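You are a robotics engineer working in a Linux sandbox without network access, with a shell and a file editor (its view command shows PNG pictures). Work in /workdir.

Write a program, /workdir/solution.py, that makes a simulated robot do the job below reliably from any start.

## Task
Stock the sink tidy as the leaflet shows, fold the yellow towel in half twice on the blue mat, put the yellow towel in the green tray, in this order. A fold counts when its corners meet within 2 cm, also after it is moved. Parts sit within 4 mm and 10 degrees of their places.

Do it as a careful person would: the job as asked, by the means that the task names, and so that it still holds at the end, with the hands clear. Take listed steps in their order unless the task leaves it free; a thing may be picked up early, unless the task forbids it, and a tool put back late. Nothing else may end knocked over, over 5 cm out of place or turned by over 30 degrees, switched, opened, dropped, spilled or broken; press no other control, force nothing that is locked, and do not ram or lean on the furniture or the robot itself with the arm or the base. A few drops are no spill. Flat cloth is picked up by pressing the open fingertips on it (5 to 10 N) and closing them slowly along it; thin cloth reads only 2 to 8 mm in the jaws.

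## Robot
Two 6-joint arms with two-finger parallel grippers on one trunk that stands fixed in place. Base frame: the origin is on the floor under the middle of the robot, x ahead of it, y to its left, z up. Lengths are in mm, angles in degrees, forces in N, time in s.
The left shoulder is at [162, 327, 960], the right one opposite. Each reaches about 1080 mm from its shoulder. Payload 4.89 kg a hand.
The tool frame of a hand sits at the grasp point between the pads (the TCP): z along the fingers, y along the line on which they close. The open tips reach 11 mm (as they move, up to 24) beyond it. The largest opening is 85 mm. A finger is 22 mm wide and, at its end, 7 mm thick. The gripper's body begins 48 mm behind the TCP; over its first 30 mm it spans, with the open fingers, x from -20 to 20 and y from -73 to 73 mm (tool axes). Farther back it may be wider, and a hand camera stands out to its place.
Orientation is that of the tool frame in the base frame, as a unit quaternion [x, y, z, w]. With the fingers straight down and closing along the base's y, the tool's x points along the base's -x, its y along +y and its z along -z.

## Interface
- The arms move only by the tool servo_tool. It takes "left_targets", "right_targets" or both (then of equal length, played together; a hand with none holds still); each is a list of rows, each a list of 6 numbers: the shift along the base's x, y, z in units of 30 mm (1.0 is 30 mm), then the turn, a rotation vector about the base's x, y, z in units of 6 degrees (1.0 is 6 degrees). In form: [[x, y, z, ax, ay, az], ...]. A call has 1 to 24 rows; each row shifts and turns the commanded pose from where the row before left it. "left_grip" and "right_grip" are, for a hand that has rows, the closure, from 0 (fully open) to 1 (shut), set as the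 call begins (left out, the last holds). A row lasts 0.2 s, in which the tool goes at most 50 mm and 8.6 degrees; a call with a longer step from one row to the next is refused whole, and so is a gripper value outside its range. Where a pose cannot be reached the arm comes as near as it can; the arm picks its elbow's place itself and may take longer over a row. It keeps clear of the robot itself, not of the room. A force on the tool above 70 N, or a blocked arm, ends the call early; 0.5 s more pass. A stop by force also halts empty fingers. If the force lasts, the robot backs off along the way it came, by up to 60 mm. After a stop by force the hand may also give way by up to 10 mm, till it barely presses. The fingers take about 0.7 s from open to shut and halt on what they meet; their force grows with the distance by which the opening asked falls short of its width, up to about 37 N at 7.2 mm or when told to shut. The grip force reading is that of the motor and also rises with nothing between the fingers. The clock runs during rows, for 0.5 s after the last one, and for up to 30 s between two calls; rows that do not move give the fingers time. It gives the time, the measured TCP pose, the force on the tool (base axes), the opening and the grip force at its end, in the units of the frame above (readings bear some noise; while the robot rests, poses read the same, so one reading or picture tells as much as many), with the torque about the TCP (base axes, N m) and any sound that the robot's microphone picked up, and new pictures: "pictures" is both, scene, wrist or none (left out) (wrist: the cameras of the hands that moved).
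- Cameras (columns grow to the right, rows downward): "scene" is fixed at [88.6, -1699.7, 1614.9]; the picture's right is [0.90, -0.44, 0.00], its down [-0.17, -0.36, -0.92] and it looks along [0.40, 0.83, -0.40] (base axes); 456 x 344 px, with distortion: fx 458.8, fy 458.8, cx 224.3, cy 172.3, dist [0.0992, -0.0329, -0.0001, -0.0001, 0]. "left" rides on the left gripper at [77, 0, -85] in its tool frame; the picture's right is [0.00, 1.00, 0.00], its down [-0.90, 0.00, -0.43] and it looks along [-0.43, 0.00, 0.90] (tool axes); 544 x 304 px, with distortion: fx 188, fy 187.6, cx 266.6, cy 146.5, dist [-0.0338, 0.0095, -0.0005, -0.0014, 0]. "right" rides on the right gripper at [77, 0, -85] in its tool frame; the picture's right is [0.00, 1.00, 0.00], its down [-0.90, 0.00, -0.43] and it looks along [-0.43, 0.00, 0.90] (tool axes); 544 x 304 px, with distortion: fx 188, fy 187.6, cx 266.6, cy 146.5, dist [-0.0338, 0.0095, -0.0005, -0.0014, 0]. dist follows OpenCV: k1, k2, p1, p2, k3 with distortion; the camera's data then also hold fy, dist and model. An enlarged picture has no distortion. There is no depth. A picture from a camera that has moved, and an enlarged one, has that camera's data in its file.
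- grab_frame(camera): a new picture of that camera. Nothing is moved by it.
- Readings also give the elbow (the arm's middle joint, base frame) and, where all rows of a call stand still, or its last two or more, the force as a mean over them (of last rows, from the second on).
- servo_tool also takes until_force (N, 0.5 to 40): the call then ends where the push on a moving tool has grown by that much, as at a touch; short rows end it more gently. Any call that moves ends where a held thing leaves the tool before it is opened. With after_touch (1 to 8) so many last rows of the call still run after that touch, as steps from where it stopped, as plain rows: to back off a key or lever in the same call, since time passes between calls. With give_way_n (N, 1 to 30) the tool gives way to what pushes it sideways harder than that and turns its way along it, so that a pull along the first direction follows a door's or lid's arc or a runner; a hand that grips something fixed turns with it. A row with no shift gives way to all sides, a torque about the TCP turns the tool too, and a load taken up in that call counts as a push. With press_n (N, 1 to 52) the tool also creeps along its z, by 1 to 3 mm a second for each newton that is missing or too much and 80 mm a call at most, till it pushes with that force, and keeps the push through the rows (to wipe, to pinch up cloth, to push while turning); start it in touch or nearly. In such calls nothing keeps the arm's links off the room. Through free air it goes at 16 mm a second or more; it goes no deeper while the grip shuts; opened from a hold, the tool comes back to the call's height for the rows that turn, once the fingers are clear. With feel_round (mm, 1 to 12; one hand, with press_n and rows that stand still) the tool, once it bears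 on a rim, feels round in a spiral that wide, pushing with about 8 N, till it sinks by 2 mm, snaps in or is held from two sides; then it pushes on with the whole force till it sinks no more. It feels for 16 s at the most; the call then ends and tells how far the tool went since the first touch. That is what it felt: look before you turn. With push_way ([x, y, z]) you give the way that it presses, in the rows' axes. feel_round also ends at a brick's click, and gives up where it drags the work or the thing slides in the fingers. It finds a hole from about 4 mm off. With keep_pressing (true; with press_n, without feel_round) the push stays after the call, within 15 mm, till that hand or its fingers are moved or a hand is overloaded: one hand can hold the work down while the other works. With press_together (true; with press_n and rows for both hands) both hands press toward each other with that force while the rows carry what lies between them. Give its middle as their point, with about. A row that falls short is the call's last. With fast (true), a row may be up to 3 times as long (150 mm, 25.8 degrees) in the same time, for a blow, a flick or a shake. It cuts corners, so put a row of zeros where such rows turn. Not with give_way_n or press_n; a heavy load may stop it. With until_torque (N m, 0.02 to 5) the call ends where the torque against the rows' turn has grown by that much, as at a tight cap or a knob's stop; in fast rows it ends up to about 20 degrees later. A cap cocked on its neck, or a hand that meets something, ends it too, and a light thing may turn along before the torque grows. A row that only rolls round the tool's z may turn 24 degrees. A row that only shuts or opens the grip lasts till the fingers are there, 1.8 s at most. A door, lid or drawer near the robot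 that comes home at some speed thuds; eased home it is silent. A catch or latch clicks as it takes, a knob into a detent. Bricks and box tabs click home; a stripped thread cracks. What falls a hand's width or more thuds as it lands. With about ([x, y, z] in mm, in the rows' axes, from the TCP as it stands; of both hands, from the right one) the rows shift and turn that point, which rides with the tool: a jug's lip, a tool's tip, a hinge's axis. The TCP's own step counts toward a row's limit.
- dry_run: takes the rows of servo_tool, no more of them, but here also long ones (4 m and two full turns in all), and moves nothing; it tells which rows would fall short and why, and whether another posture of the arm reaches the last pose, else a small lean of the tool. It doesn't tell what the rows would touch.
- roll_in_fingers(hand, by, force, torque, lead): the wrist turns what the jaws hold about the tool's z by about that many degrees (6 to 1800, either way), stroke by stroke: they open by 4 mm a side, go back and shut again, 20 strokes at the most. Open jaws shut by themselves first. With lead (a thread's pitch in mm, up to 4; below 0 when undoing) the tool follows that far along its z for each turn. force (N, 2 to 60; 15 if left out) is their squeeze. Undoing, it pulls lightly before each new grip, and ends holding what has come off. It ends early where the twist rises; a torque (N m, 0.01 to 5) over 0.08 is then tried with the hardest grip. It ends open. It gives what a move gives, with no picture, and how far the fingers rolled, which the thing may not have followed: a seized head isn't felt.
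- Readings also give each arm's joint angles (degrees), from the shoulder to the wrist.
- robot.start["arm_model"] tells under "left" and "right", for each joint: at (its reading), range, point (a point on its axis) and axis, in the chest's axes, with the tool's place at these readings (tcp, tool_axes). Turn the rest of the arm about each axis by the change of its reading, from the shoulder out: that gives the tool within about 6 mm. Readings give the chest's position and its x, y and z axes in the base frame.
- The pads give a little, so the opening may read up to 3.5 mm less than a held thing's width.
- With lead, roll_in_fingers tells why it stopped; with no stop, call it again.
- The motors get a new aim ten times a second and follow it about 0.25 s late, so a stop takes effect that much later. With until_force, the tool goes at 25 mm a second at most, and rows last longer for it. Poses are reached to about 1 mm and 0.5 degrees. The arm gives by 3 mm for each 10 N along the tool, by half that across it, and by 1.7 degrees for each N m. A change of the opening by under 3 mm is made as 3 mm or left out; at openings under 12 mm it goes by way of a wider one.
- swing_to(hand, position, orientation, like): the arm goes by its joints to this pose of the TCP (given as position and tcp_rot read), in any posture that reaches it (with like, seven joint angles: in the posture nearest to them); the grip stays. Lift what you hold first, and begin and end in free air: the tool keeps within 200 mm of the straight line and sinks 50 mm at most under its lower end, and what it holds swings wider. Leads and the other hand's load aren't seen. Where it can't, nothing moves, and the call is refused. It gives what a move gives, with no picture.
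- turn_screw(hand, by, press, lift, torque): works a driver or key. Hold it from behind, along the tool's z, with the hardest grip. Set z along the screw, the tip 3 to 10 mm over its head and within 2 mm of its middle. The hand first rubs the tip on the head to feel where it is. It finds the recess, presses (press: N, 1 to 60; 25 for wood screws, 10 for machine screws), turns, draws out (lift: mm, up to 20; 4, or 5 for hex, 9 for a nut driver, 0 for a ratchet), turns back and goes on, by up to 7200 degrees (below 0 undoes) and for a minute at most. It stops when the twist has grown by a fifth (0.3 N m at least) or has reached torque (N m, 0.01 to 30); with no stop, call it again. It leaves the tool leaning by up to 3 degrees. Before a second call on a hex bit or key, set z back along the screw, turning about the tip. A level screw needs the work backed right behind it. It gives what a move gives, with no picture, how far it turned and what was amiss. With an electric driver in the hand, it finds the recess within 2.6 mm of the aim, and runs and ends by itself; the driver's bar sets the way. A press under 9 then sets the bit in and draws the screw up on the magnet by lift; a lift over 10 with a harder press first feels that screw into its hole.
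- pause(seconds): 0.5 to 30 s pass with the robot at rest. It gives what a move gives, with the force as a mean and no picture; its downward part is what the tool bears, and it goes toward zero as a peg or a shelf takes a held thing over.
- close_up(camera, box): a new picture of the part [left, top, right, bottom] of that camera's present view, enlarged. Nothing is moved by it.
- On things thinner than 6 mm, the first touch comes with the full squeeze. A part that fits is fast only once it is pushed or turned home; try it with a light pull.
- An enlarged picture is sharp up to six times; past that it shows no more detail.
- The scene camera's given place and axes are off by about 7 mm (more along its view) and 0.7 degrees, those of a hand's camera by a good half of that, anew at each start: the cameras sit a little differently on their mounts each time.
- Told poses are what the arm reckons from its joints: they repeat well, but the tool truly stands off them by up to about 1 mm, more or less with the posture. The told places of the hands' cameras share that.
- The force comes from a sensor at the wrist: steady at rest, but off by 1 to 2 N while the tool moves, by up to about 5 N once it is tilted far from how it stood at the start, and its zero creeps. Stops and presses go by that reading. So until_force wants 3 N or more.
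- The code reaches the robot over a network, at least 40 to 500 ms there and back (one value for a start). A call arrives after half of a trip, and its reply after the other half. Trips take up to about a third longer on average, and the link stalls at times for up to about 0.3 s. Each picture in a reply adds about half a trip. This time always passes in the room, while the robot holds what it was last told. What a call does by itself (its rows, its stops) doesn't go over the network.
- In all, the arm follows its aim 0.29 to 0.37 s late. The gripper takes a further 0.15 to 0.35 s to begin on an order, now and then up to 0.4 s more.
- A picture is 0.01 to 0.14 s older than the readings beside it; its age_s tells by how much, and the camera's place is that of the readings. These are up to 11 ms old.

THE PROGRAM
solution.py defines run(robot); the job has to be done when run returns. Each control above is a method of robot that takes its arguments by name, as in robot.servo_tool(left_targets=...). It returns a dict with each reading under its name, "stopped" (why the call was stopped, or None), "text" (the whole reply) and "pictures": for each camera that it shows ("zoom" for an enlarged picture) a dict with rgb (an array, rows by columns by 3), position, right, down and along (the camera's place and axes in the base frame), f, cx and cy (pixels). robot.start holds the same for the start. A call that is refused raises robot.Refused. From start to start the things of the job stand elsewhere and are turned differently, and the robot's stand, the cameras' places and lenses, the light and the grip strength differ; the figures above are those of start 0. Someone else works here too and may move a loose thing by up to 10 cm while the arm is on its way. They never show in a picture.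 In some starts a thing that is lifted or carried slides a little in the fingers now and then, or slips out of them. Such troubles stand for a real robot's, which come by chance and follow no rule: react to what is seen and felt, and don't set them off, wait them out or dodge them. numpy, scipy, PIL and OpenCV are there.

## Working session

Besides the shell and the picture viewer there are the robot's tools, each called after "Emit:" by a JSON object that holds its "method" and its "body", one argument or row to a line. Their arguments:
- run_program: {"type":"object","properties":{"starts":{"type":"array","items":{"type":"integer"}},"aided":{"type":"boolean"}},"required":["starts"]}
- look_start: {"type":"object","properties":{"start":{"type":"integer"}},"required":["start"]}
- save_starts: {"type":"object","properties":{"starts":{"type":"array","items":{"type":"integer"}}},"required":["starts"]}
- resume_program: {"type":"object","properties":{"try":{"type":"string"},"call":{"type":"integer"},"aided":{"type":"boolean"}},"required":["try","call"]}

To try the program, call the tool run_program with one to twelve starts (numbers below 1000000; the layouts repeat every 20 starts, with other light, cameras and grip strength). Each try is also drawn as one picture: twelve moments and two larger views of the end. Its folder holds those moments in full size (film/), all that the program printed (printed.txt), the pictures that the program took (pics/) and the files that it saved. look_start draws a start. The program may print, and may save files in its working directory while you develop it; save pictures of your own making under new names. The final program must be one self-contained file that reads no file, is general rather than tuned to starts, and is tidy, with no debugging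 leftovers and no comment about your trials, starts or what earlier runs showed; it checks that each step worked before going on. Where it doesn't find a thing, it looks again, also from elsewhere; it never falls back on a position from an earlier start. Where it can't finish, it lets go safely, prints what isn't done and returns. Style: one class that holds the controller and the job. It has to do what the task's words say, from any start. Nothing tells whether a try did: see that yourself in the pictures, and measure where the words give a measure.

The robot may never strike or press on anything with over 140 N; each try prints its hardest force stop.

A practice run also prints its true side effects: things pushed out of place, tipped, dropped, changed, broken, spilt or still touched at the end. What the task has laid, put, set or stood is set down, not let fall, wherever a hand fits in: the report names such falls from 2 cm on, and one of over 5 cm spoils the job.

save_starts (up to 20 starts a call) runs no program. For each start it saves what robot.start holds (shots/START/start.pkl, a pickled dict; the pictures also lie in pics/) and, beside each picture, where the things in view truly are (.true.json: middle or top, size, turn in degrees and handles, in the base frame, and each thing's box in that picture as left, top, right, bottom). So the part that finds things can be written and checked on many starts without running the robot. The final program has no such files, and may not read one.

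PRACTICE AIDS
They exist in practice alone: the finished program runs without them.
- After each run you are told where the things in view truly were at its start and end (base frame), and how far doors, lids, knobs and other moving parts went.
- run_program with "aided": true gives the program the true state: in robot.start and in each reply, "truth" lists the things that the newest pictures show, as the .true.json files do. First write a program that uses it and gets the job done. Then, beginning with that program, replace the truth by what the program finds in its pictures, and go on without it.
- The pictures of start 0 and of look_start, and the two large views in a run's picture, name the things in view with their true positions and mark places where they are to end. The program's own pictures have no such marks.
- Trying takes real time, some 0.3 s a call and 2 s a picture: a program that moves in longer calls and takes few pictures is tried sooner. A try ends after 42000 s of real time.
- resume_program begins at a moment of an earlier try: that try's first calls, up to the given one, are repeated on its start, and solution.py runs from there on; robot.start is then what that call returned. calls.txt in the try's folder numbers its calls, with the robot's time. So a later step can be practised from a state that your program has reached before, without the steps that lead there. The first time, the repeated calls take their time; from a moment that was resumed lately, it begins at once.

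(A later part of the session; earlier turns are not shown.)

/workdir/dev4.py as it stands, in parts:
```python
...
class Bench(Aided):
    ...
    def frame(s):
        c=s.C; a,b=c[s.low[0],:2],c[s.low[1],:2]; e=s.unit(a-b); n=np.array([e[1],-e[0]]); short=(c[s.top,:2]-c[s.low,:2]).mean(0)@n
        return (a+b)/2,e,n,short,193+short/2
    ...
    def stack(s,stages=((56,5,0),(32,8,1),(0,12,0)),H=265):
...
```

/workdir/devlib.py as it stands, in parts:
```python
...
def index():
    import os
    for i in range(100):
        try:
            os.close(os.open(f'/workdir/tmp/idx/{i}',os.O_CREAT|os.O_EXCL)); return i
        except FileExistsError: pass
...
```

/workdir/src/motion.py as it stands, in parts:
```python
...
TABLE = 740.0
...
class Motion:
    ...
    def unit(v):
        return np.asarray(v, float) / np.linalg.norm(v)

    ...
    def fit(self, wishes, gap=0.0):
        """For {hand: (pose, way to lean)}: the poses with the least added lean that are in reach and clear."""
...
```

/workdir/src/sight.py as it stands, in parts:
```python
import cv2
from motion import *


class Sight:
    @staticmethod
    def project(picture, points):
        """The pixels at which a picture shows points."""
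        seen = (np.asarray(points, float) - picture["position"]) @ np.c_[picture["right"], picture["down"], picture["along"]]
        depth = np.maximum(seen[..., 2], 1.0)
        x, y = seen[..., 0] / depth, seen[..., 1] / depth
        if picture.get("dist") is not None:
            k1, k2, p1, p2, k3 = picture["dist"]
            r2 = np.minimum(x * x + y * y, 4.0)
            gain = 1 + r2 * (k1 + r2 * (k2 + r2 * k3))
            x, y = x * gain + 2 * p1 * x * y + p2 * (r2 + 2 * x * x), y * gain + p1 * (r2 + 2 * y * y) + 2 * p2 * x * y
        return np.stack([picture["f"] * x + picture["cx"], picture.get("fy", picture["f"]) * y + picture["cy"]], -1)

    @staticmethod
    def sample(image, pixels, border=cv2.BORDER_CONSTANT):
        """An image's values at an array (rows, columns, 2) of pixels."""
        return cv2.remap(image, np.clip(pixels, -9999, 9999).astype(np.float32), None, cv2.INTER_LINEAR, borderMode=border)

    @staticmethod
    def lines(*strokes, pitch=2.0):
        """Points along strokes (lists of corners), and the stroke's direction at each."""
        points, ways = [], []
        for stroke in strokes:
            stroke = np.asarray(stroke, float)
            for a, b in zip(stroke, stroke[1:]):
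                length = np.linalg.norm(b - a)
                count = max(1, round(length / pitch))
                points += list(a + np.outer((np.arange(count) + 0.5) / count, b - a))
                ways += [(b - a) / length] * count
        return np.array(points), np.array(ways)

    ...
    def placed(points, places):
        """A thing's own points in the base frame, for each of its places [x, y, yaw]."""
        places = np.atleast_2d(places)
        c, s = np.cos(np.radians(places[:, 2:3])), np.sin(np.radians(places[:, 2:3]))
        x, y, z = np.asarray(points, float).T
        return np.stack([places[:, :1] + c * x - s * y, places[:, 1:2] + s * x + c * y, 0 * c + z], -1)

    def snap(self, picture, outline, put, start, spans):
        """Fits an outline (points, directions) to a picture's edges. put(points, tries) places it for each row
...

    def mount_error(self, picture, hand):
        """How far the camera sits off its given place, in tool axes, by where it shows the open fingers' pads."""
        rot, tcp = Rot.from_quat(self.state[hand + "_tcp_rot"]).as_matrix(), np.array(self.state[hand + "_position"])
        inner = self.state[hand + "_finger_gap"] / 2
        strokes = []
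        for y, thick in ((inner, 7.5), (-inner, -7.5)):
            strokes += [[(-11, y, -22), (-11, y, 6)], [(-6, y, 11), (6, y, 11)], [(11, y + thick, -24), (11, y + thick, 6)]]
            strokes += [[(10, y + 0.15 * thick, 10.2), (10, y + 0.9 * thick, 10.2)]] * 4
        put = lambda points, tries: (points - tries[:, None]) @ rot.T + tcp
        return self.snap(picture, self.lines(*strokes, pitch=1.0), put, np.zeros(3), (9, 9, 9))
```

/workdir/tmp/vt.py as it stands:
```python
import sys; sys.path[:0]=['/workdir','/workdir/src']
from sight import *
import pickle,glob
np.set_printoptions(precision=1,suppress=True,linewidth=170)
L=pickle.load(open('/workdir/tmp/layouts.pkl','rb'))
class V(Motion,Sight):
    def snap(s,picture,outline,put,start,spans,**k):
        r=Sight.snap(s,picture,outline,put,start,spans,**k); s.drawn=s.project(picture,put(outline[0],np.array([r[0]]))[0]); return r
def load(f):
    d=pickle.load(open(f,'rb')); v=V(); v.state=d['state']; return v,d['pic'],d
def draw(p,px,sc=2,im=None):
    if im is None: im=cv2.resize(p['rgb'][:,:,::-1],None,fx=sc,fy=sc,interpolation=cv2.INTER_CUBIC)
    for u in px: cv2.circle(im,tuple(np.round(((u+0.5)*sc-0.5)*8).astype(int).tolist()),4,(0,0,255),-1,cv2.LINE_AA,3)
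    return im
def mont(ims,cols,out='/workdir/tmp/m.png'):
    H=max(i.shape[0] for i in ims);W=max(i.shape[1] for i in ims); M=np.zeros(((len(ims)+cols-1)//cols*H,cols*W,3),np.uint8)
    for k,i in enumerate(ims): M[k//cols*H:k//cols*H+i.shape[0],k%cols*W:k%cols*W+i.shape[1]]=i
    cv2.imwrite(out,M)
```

```bash
cd /workdir
python - <<'E'
import re
s=open('src/sight.py').read()
s=s.replace('''from motion import *

''','''from motion import *

# Colours as the hand cameras show them; several for one name cover shade and glare.
COLOURS = {
    "mat": [(105, 122, 130), (110, 140, 165), (62, 72, 72), (200, 220, 232)],
    "brown": [(108, 63, 43), (48, 27, 19), (165, 100, 72)],
    "white": [(165, 146, 122), (95, 85, 72), (235, 228, 212), (190, 184, 175)],
    "wood": [(180, 128, 74), (120, 82, 46), (240, 190, 125)],
    "yellow": [(185, 145, 28), (110, 82, 10), (250, 222, 75)],
    "green": [(58, 115, 52), (28, 52, 18), (100, 150, 95)],
    "moss": [(56, 79, 59), (32, 46, 35), (100, 125, 100)],
    "blue": [(50, 75, 115), (28, 36, 55)],
    "pink": [(240, 150, 128), (165, 92, 78), (254, 195, 172)],
    "black": [(34, 30, 28), (58, 56, 56)],
}
# The parts in the leaflet's order: colours, the ratio of width to length if it is a block, the profile
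# (height, radius or half length), the height of the fingertips and the width in the grip, and its socket's
# place along the tidy and rim height.
PARTS = {
    "bottle": (("green", "white"), None, [(0, 22), (27, 22), (67, 22), (86, 22), (102, 10), (118, 10), (118, 3), (128, 3)], 63, 44, 109.6, 37),
    "brush": (("wood",), None, [(0, 24), (20, 24), (20, 26), (33, 26), (33, 11), (43, 13), (50, 16), (58, 16), (62, 10)], 37, 32, 46.3, 21),
    "stopper": (("black",), None, [(0, 18), (10, 18), (10, 6), (32, 6)], 17, 13, -12.1, 21),
    "block": (("moss", "blue"), 2 / 3, [(0, 24), (42, 24)], 21, 48, -64.0, 22),
    "soap": (("pink",), 1 / 2, [(0, 24), (40, 24)], 20, 48, -115.0, 22),
}
FOOT = TABLE + 4

''')
a=s.index('    def mount_error')
s=s[:a]+'''    def calibrate(self, hand):
        """Finds how the camera sits off its given place by where it shows the pads of the open fingers."""
        rot, tcp = self.tool(hand)
        inner = self.state[hand + "_finger_gap"] / 2 + 0.2
        strokes = []
        for y, thick in ((inner, 6.15), (-inner, -6.15)):
            strokes += [[(-11.35, y, -22), (-11.35, y, 4)], [(-5, y, 10.8), (5, y, 10.8)],
                        [(11.35, y + thick, -22), (11.35, y + thick, 4)]]
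            strokes += [[(10, y + 0.25 * thick, 8.15), (10, y + 0.85 * thick, 8.15)]] * 5
        outline = self.lines(*strokes, pitch=1.0)
        self.mount[hand] = np.zeros(4)
        picture = self.look(hand, rot.apply([(12, 60, 20), (12, -60, 20), (0, 0, -45)]) + tcp)

        def put(points, tries):
            seen = rot.apply(points) + tcp - picture["position"] - rot.apply(tries[:, :3])[:, None]
            return picture["position"] + seen - np.radians(tries[:, 3, None, None]) * np.cross(picture["along"], seen)

        rough, _ = self.snap(picture, outline, put, np.zeros(4), (11, 11, 11, 0))
        self.mount[hand], contrast = self.snap(picture, outline, put, rough, (2, 2, 2, 1))
        return contrast

    def tool(self, hand):
        return Rot.from_quat(self.state[hand + "_tcp_rot"]), np.array(self.state[hand + "_position"])

    def look(self, hand, points=None):
        """A picture of that hand's camera, enlarged to show the points, with the camera's true place."""
        rot, tcp = self.tool(hand)
        if points is None:
            picture = self.robot.grab_frame(camera=hand)["pictures"][hand]
        else:
            lens = self.robot.start["pictures"][hand]
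            then = Rot.from_quat(self.robot.start[hand + "_tcp_rot"]) * rot.inv()
            pixels = self.project(lens, then.apply(np.asarray(points) - tcp) + self.robot.start[hand + "_position"])
            limit = lens["rgb"].shape[1::-1]
            low = np.clip(pixels.min(0) - 4, 0, np.subtract(limit, 30))
            high = np.clip(pixels.max(0) + 4, low + 30, limit)
            picture = self.robot.close_up(camera=hand, box=[int(v) for v in (*low, *high)])["pictures"]["zoom"]
        return self.corrected(picture, hand)

    def corrected(self, picture, hand):
        rot, tcp = self.tool(hand)
        roll = Rot.from_rotvec(np.multiply(picture["along"], self.mount[hand][3]), degrees=True)
        return dict(picture, position=picture["position"] + rot.apply(self.mount[hand][:3]), hand=hand,
                    right=roll.apply(picture["right"]), down=roll.apply(picture["down"]))

    @staticmethod
    def shares(rgb):
        """For each colour's name, how surely each pixel has it."""
        def features(colour):
            level = np.log(np.asarray(colour, np.float32) + 10)
            return np.stack([1.5 * (level[..., 0] - level[..., 1]), level[..., 2] - level[..., 1], 0.25 * level.mean(-1)], -1)

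        seen = features(cv2.GaussianBlur(rgb, (0, 0), 0.8))
        off = np.array([np.min([((seen - features(c)) ** 2).sum(-1) for c in shades], 0) for shades in COLOURS.values()])
        weights = np.exp(-(off - off.min(0)) / 0.008)
        return dict(zip(COLOURS, (weights / weights.sum(0)).astype(np.float32)))

    def tint(self, picture, names):
        if "shares" not in picture:
            picture["shares"] = self.shares(picture["rgb"])
        return sum(picture["shares"][name] for name in names)

    @staticmethod
    def ring(z, radius, ratio=None, middle=0.0):
        """The corners of a level circle, or of a rectangle that lies across the x axis."""
        if ratio:
            return np.array([(middle + i * ratio * radius, j * radius, z) for i, j in ((1, 1), (1, -1), (-1, -1), (-1, 1), (1, 1))])
        angles = np.linspace(0, 2 * np.pi, 25)
        return np.c_[middle + radius * np.cos(angles), radius * np.sin(angles), z + 0 * angles]

    def search(self, picture, colours, inside, outside, near, reach, turns):
        """The place [x, y, yaw] about `near` where points `inside` show the colours and those `outside` don't."""
        image = cv2.GaussianBlur(self.tint(picture, colours), (0, 0), 1.5)
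        steps = np.arange(-reach, reach + 1, 4.0)
        best, score = None, -np.inf
        for turn in turns:
            tries = near + np.stack(np.meshgrid(steps, steps, [turn]), -1).reshape(-1, 3)
            a, b = (self.sample(image, self.project(picture, self.placed(points, tries))).mean(1) for points in (inside, outside))
            if (a - b).max() > score:
                best, score = tries[np.argmax(a - b)], (a - b).max()
        return best, score

    def part_outline(self, name, place, eye, foot):
        """Those edges of a part that are seen from `eye`, in the part's own frame."""
        ratio, profile = PARTS[name][1:3]
        eye = Rot.from_euler("z", -place[2], degrees=True).apply(eye - [*place[:2], 0])
        strokes = [self.ring(foot + z, r, ratio) for z, r in profile]
        if ratio:
            strokes += list(np.stack(strokes, 1)[:4])
        else:
            across = self.unit([eye[1], -eye[0], 0])
            strokes += [[side * r * across + [0, 0, foot + z] for z, r in profile] for side in (1, -1)]
        points, ways = self.lines(*strokes, pitch=2.5)
        rays = points + np.linspace(0.004, 0.6, 120)[:, None, None] * (eye - points)
        x, y, z = np.abs(rays).transpose(2, 0, 1)
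        out = np.maximum(x / ratio, y) if ratio else np.hypot(x, y)
        seen = (out > np.interp(z - foot, *np.transpose(profile), right=-1) - 0.3).all(0)
        return points[seen], ways[seen]

    def find_part(self, picture, name, near, reach, foot=FOOT):
        """The place [x, y, yaw] of an upright part, or None."""
        colours, ratio, profile = PARTS[name][:3]
        wide = max(r for _, r in profile)
        top = max(z for z, r in profile if r == wide)
        levels = (12, 78) if name == "bottle" else (top,)
        inside = np.vstack([self.ring(foot + z, wide * k, ratio)[:-1:1 if ratio else 3] for z in levels for k in (0.5, 0.85)])
        outside = self.lines(*[self.ring(foot + z, wide + 9, ratio) for z in levels], pitch=9)[0][::1 if ratio else 2]
        turns = np.arange(-80, 91, 10) if ratio and reach > 20 else [0]
        place, score = self.search(picture, colours[:1], inside, outside, near, reach, turns)
        if score < 0.2:
            return None
        for span in (8, 2):
            outline = self.part_outline(name, place, picture["position"], foot)
            place, _ = self.snap(picture, outline, self.placed, place, (span, span, 1.5 * span if ratio else 0))
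        return place

    def find_tidy(self, picture, near, reach, turns):
        """The place [x, y, yaw] of the tidy, with its x towards the bottle's socket, or None."""
        inside = np.array([(x, y, FOOT + 8) for x in np.linspace(-132, 132, 12) for y in (-24, 24)])
        outside = self.lines(self.ring(FOOT + 5, 44, 3.45), pitch=24)[0]
        place, score = self.search(picture, ("white",), inside, outside, near, reach, turns)
        if score < 0.25:
            return None
        strokes = [self.ring(FOOT + 5, 34, 141 / 34)]
        for _, ratio, profile, _, _, middle, rim in PARTS.values():
            wide = max(r for _, r in profile)
            for extra in (1.6, 4.1):
                strokes.append(self.ring(FOOT + rim, wide + extra, ratio and (wide * ratio + extra) / (wide + extra), middle))
        outline = self.lines(*strokes, pitch=4)
        flips = (0, 180) if len(turns) > 20 else (0,)
        fits = [self.snap(picture, outline, self.placed, place + [0, 0, flip], (9, 9, 4)) for flip in flips]
        return max(fits, key=lambda fit: fit[1])[0]
'''
s=s.replace('''                length = np.linalg.norm(b - a)
''','''                length = max(np.linalg.norm(b - a), 1e-6)
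''')
open('src/sight.py','w').write(s)
E
cat > tmp/t4.py <<'E'
from vt import *
NM=dict(zip(PARTS,('small dish soap bottle','wooden palm brush','black sink stopper','blue scouring block','pink soap bar')))
MO=pickle.load(open('mounts23.pkl','rb'))
ims=[]
for n,k in((3,'sidez'),(3,'partz'),(14,'nearz'),(5,'topz')):
    h='right' if n in(3,6) else 'left'; v,p,d=load(f'/workdir/runs/023_start{n}/{k}.pkl'); m,pl=MO[n]; rot=v.tool(h)[0]; r=Rot.from_rotvec(rot.apply(m[3:]),degrees=True)
    p=dict(p,position=p['position']+rot.apply(m[:3]),**{a:r.apply(p[a]) for a in('right','down','along')}); im=None; px=[]
    for name in PARTS:
        place=np.r_[L[n][NM[name]]['centre'][:2],pl[2]]; o=v.part_outline(name,place,p['position'],FOOT); px.append(v.project(p,v.placed(o[0],place)[0]))
    px=np.vstack(px); im=draw(p,px,3.2); lo=np.clip(px.min(0)*3.2-15,0,None).astype(int); hi=(px.max(0)*3.2+15).astype(int)
    im=im[lo[1]:hi[1],lo[0]:hi[0]]; ims.append(im if im.shape[1]>im.shape[0] else np.ascontiguousarray(np.rot90(im)))
mont(ims,1)
E
cd tmp; python t4.py
```

```text
(no output)
```

View /workdir/tmp/m.png

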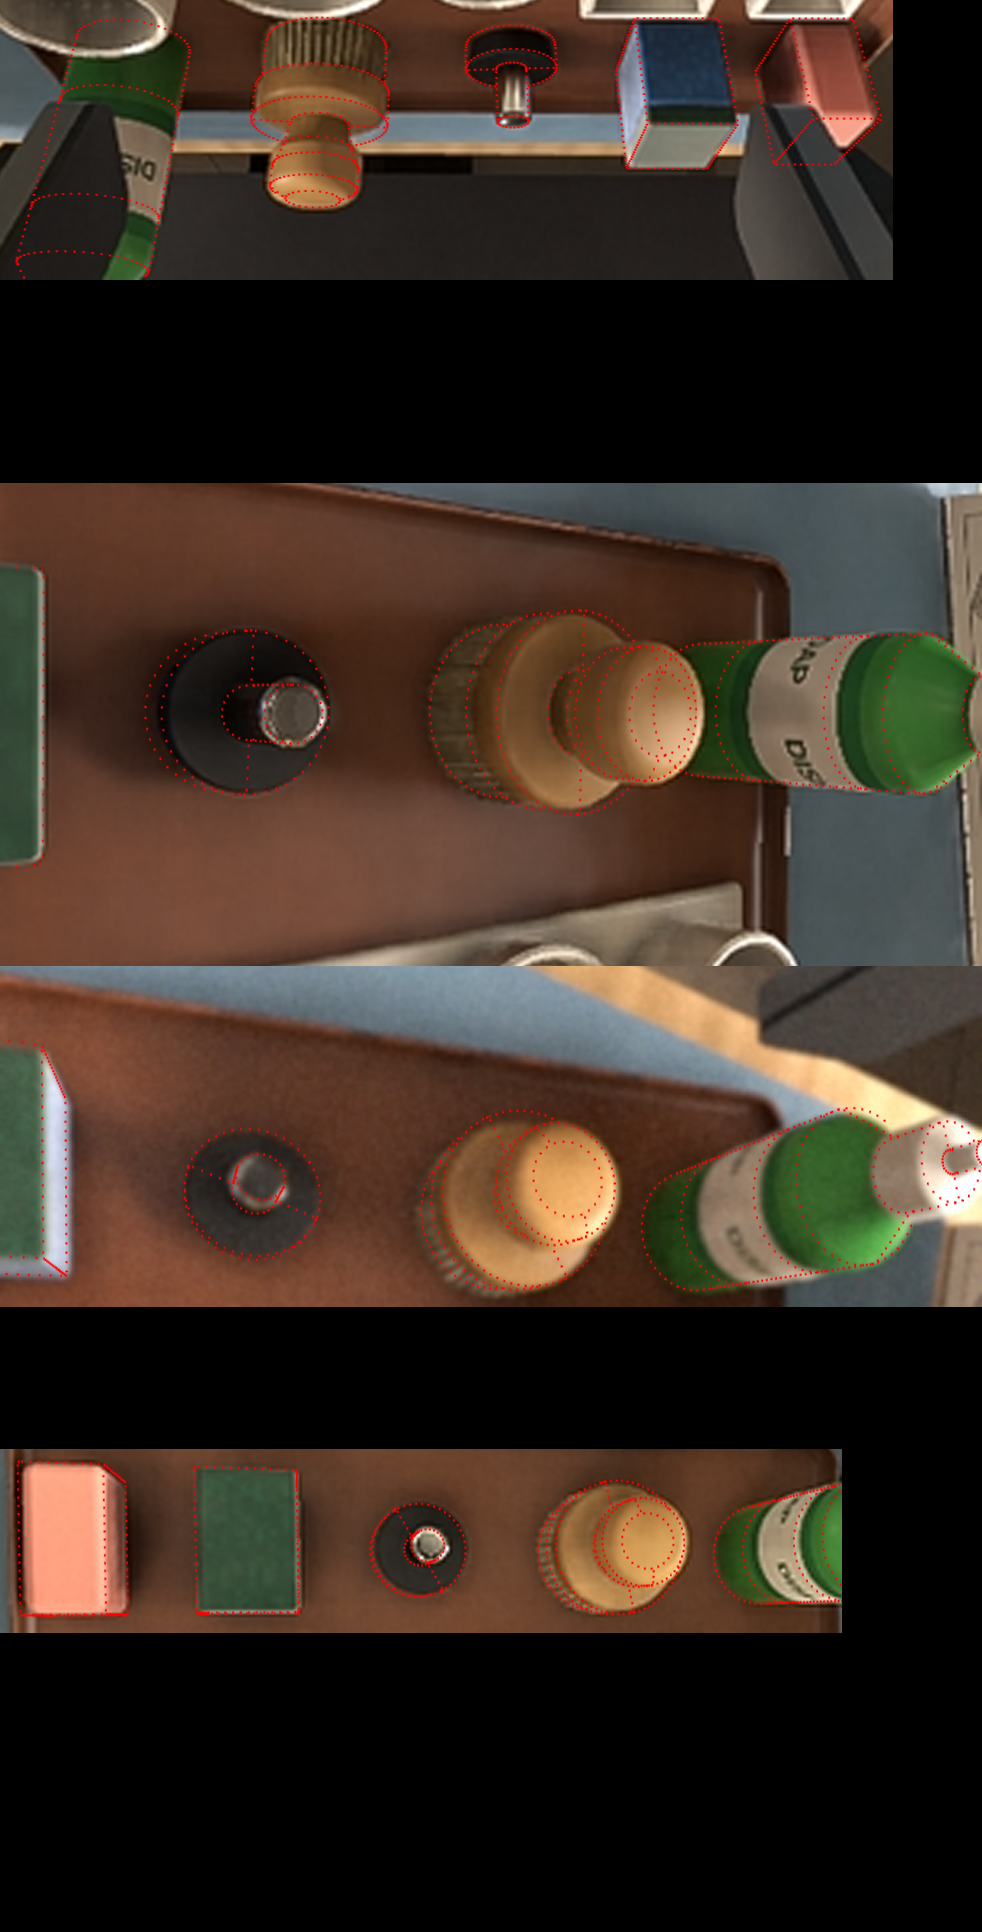

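```bash
cd /workdir/tmp; cat > t5.py <<'E'
from vt import *
import sight
NM=dict(zip(PARTS,('small dish soap bottle','wooden palm brush','black sink stopper','blue scouring block','pink soap bar')))
MO=pickle.load(open('mounts23.pkl','rb')); D=[]
for n in MO:
  for k in('topz','nearz','partz'):
    h='right' if n in(3,6) else 'left'; v,p,d=load(f'/workdir/runs/023_start{n}/{k}.pkl'); m,pl=MO[n]; rot=v.tool(h)[0]; r=Rot.from_rotvec(rot.apply(m[3:]),degrees=True)
    p=dict(p,position=p['position']+rot.apply(m[:3]),**{a:r.apply(p[a]) for a in('right','down','along')}); D.append((n,p,pl,cv2.GaussianBlur(np.log(p['rgb'].astype(np.float32)+12),(0,0),0.9)))
def score(name):
    t=[]
    for n,p,pl,im in D:
        place=np.r_[L[n][NM[name]]['centre'][:2],pl[2]]+np.r_[pl[:2]-L[n]['white sink tidy']['centre'][:2],0]*0.7; X,W=v.part_outline(name,place,p['position'],FOOT); u=v.project(p,v.placed(X,place)); a=v.project(p,v.placed(X+W,place))-u; nn=a[...,::-1]*[1,-1]/np.maximum(np.linalg.norm(a,axis=-1,keepdims=True),1e-6)
        ok=((u>2)&(u<[540,304])).all(-1)[0]
        t+=list(np.sqrt(np.linalg.norm(v.sample(im,u+nn,1)-v.sample(im,u-nn,1),axis=-1)+0.03)[0][ok])
    return np.mean(t)
INIT={'bottle':[(0,22),(35,22),(66,22),(88,22),(104,11),(120,11),(120,3),(128,3)],'brush':[(0,24),(20,24),(20,26),(30,26),(32,11),(43,13),(50,16),(58,16)],'stopper':[(0,16.5),(10,18),(10,6.8),(32,6.8)],'block':[(0,24),(42,24)],'soap':[(1,23.5),(39,23.5)]}
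for name,pr in INIT.items():
    P=np.array(pr,float); sight.PARTS[name]=PARTS[name][:2]+(P,)+PARTS[name][3:]; best=score(name); s0=best
    for step in(1.5,0.7,0.3):
        for i in range(len(P)):
            for j in(0,1):
                for sg in(1,-1):
                    for _ in range(2):
                        P[i,j]+=sg*step; s=score(name)
                        if s>best and (np.diff(P[:,0])>=0).all(): best=s
                        else: P[i,j]-=sg*step; break
    print(name,round(s0,3),round(best,3),np.round(P,1).tolist())
E
time python t5.py
```

```text
bottle 0.598 0.731 [[4.3, 22.4], [40.0, 22.7], [70.3, 21.2], [84.3, 22.0], [104.0, 11.0], [119.7, 11.8], [120.6, 3.4], [130.2, 3.0]]
brush 0.522 0.625 [[-0.9, 24.7], [22.0, 24.6], [23.6, 26.0], [29.0, 24.5], [33.5, 10.7], [43.0, 13.0], [48.7, 17.5], [61.7, 16.0]]
stopper 0.701 0.716 [[1.6, 15.0], [9.7, 18.0], [10.7, 6.8], [32.0, 7.1]]
block 0.705 0.72 [[-2.7, 24.0], [38.4, 24.0]]
soap 0.747 0.821 [[3.5, 23.1], [34.0, 23.8]]
real	0m31.862s
user	0m31.670s
sys	0m0.134s
```

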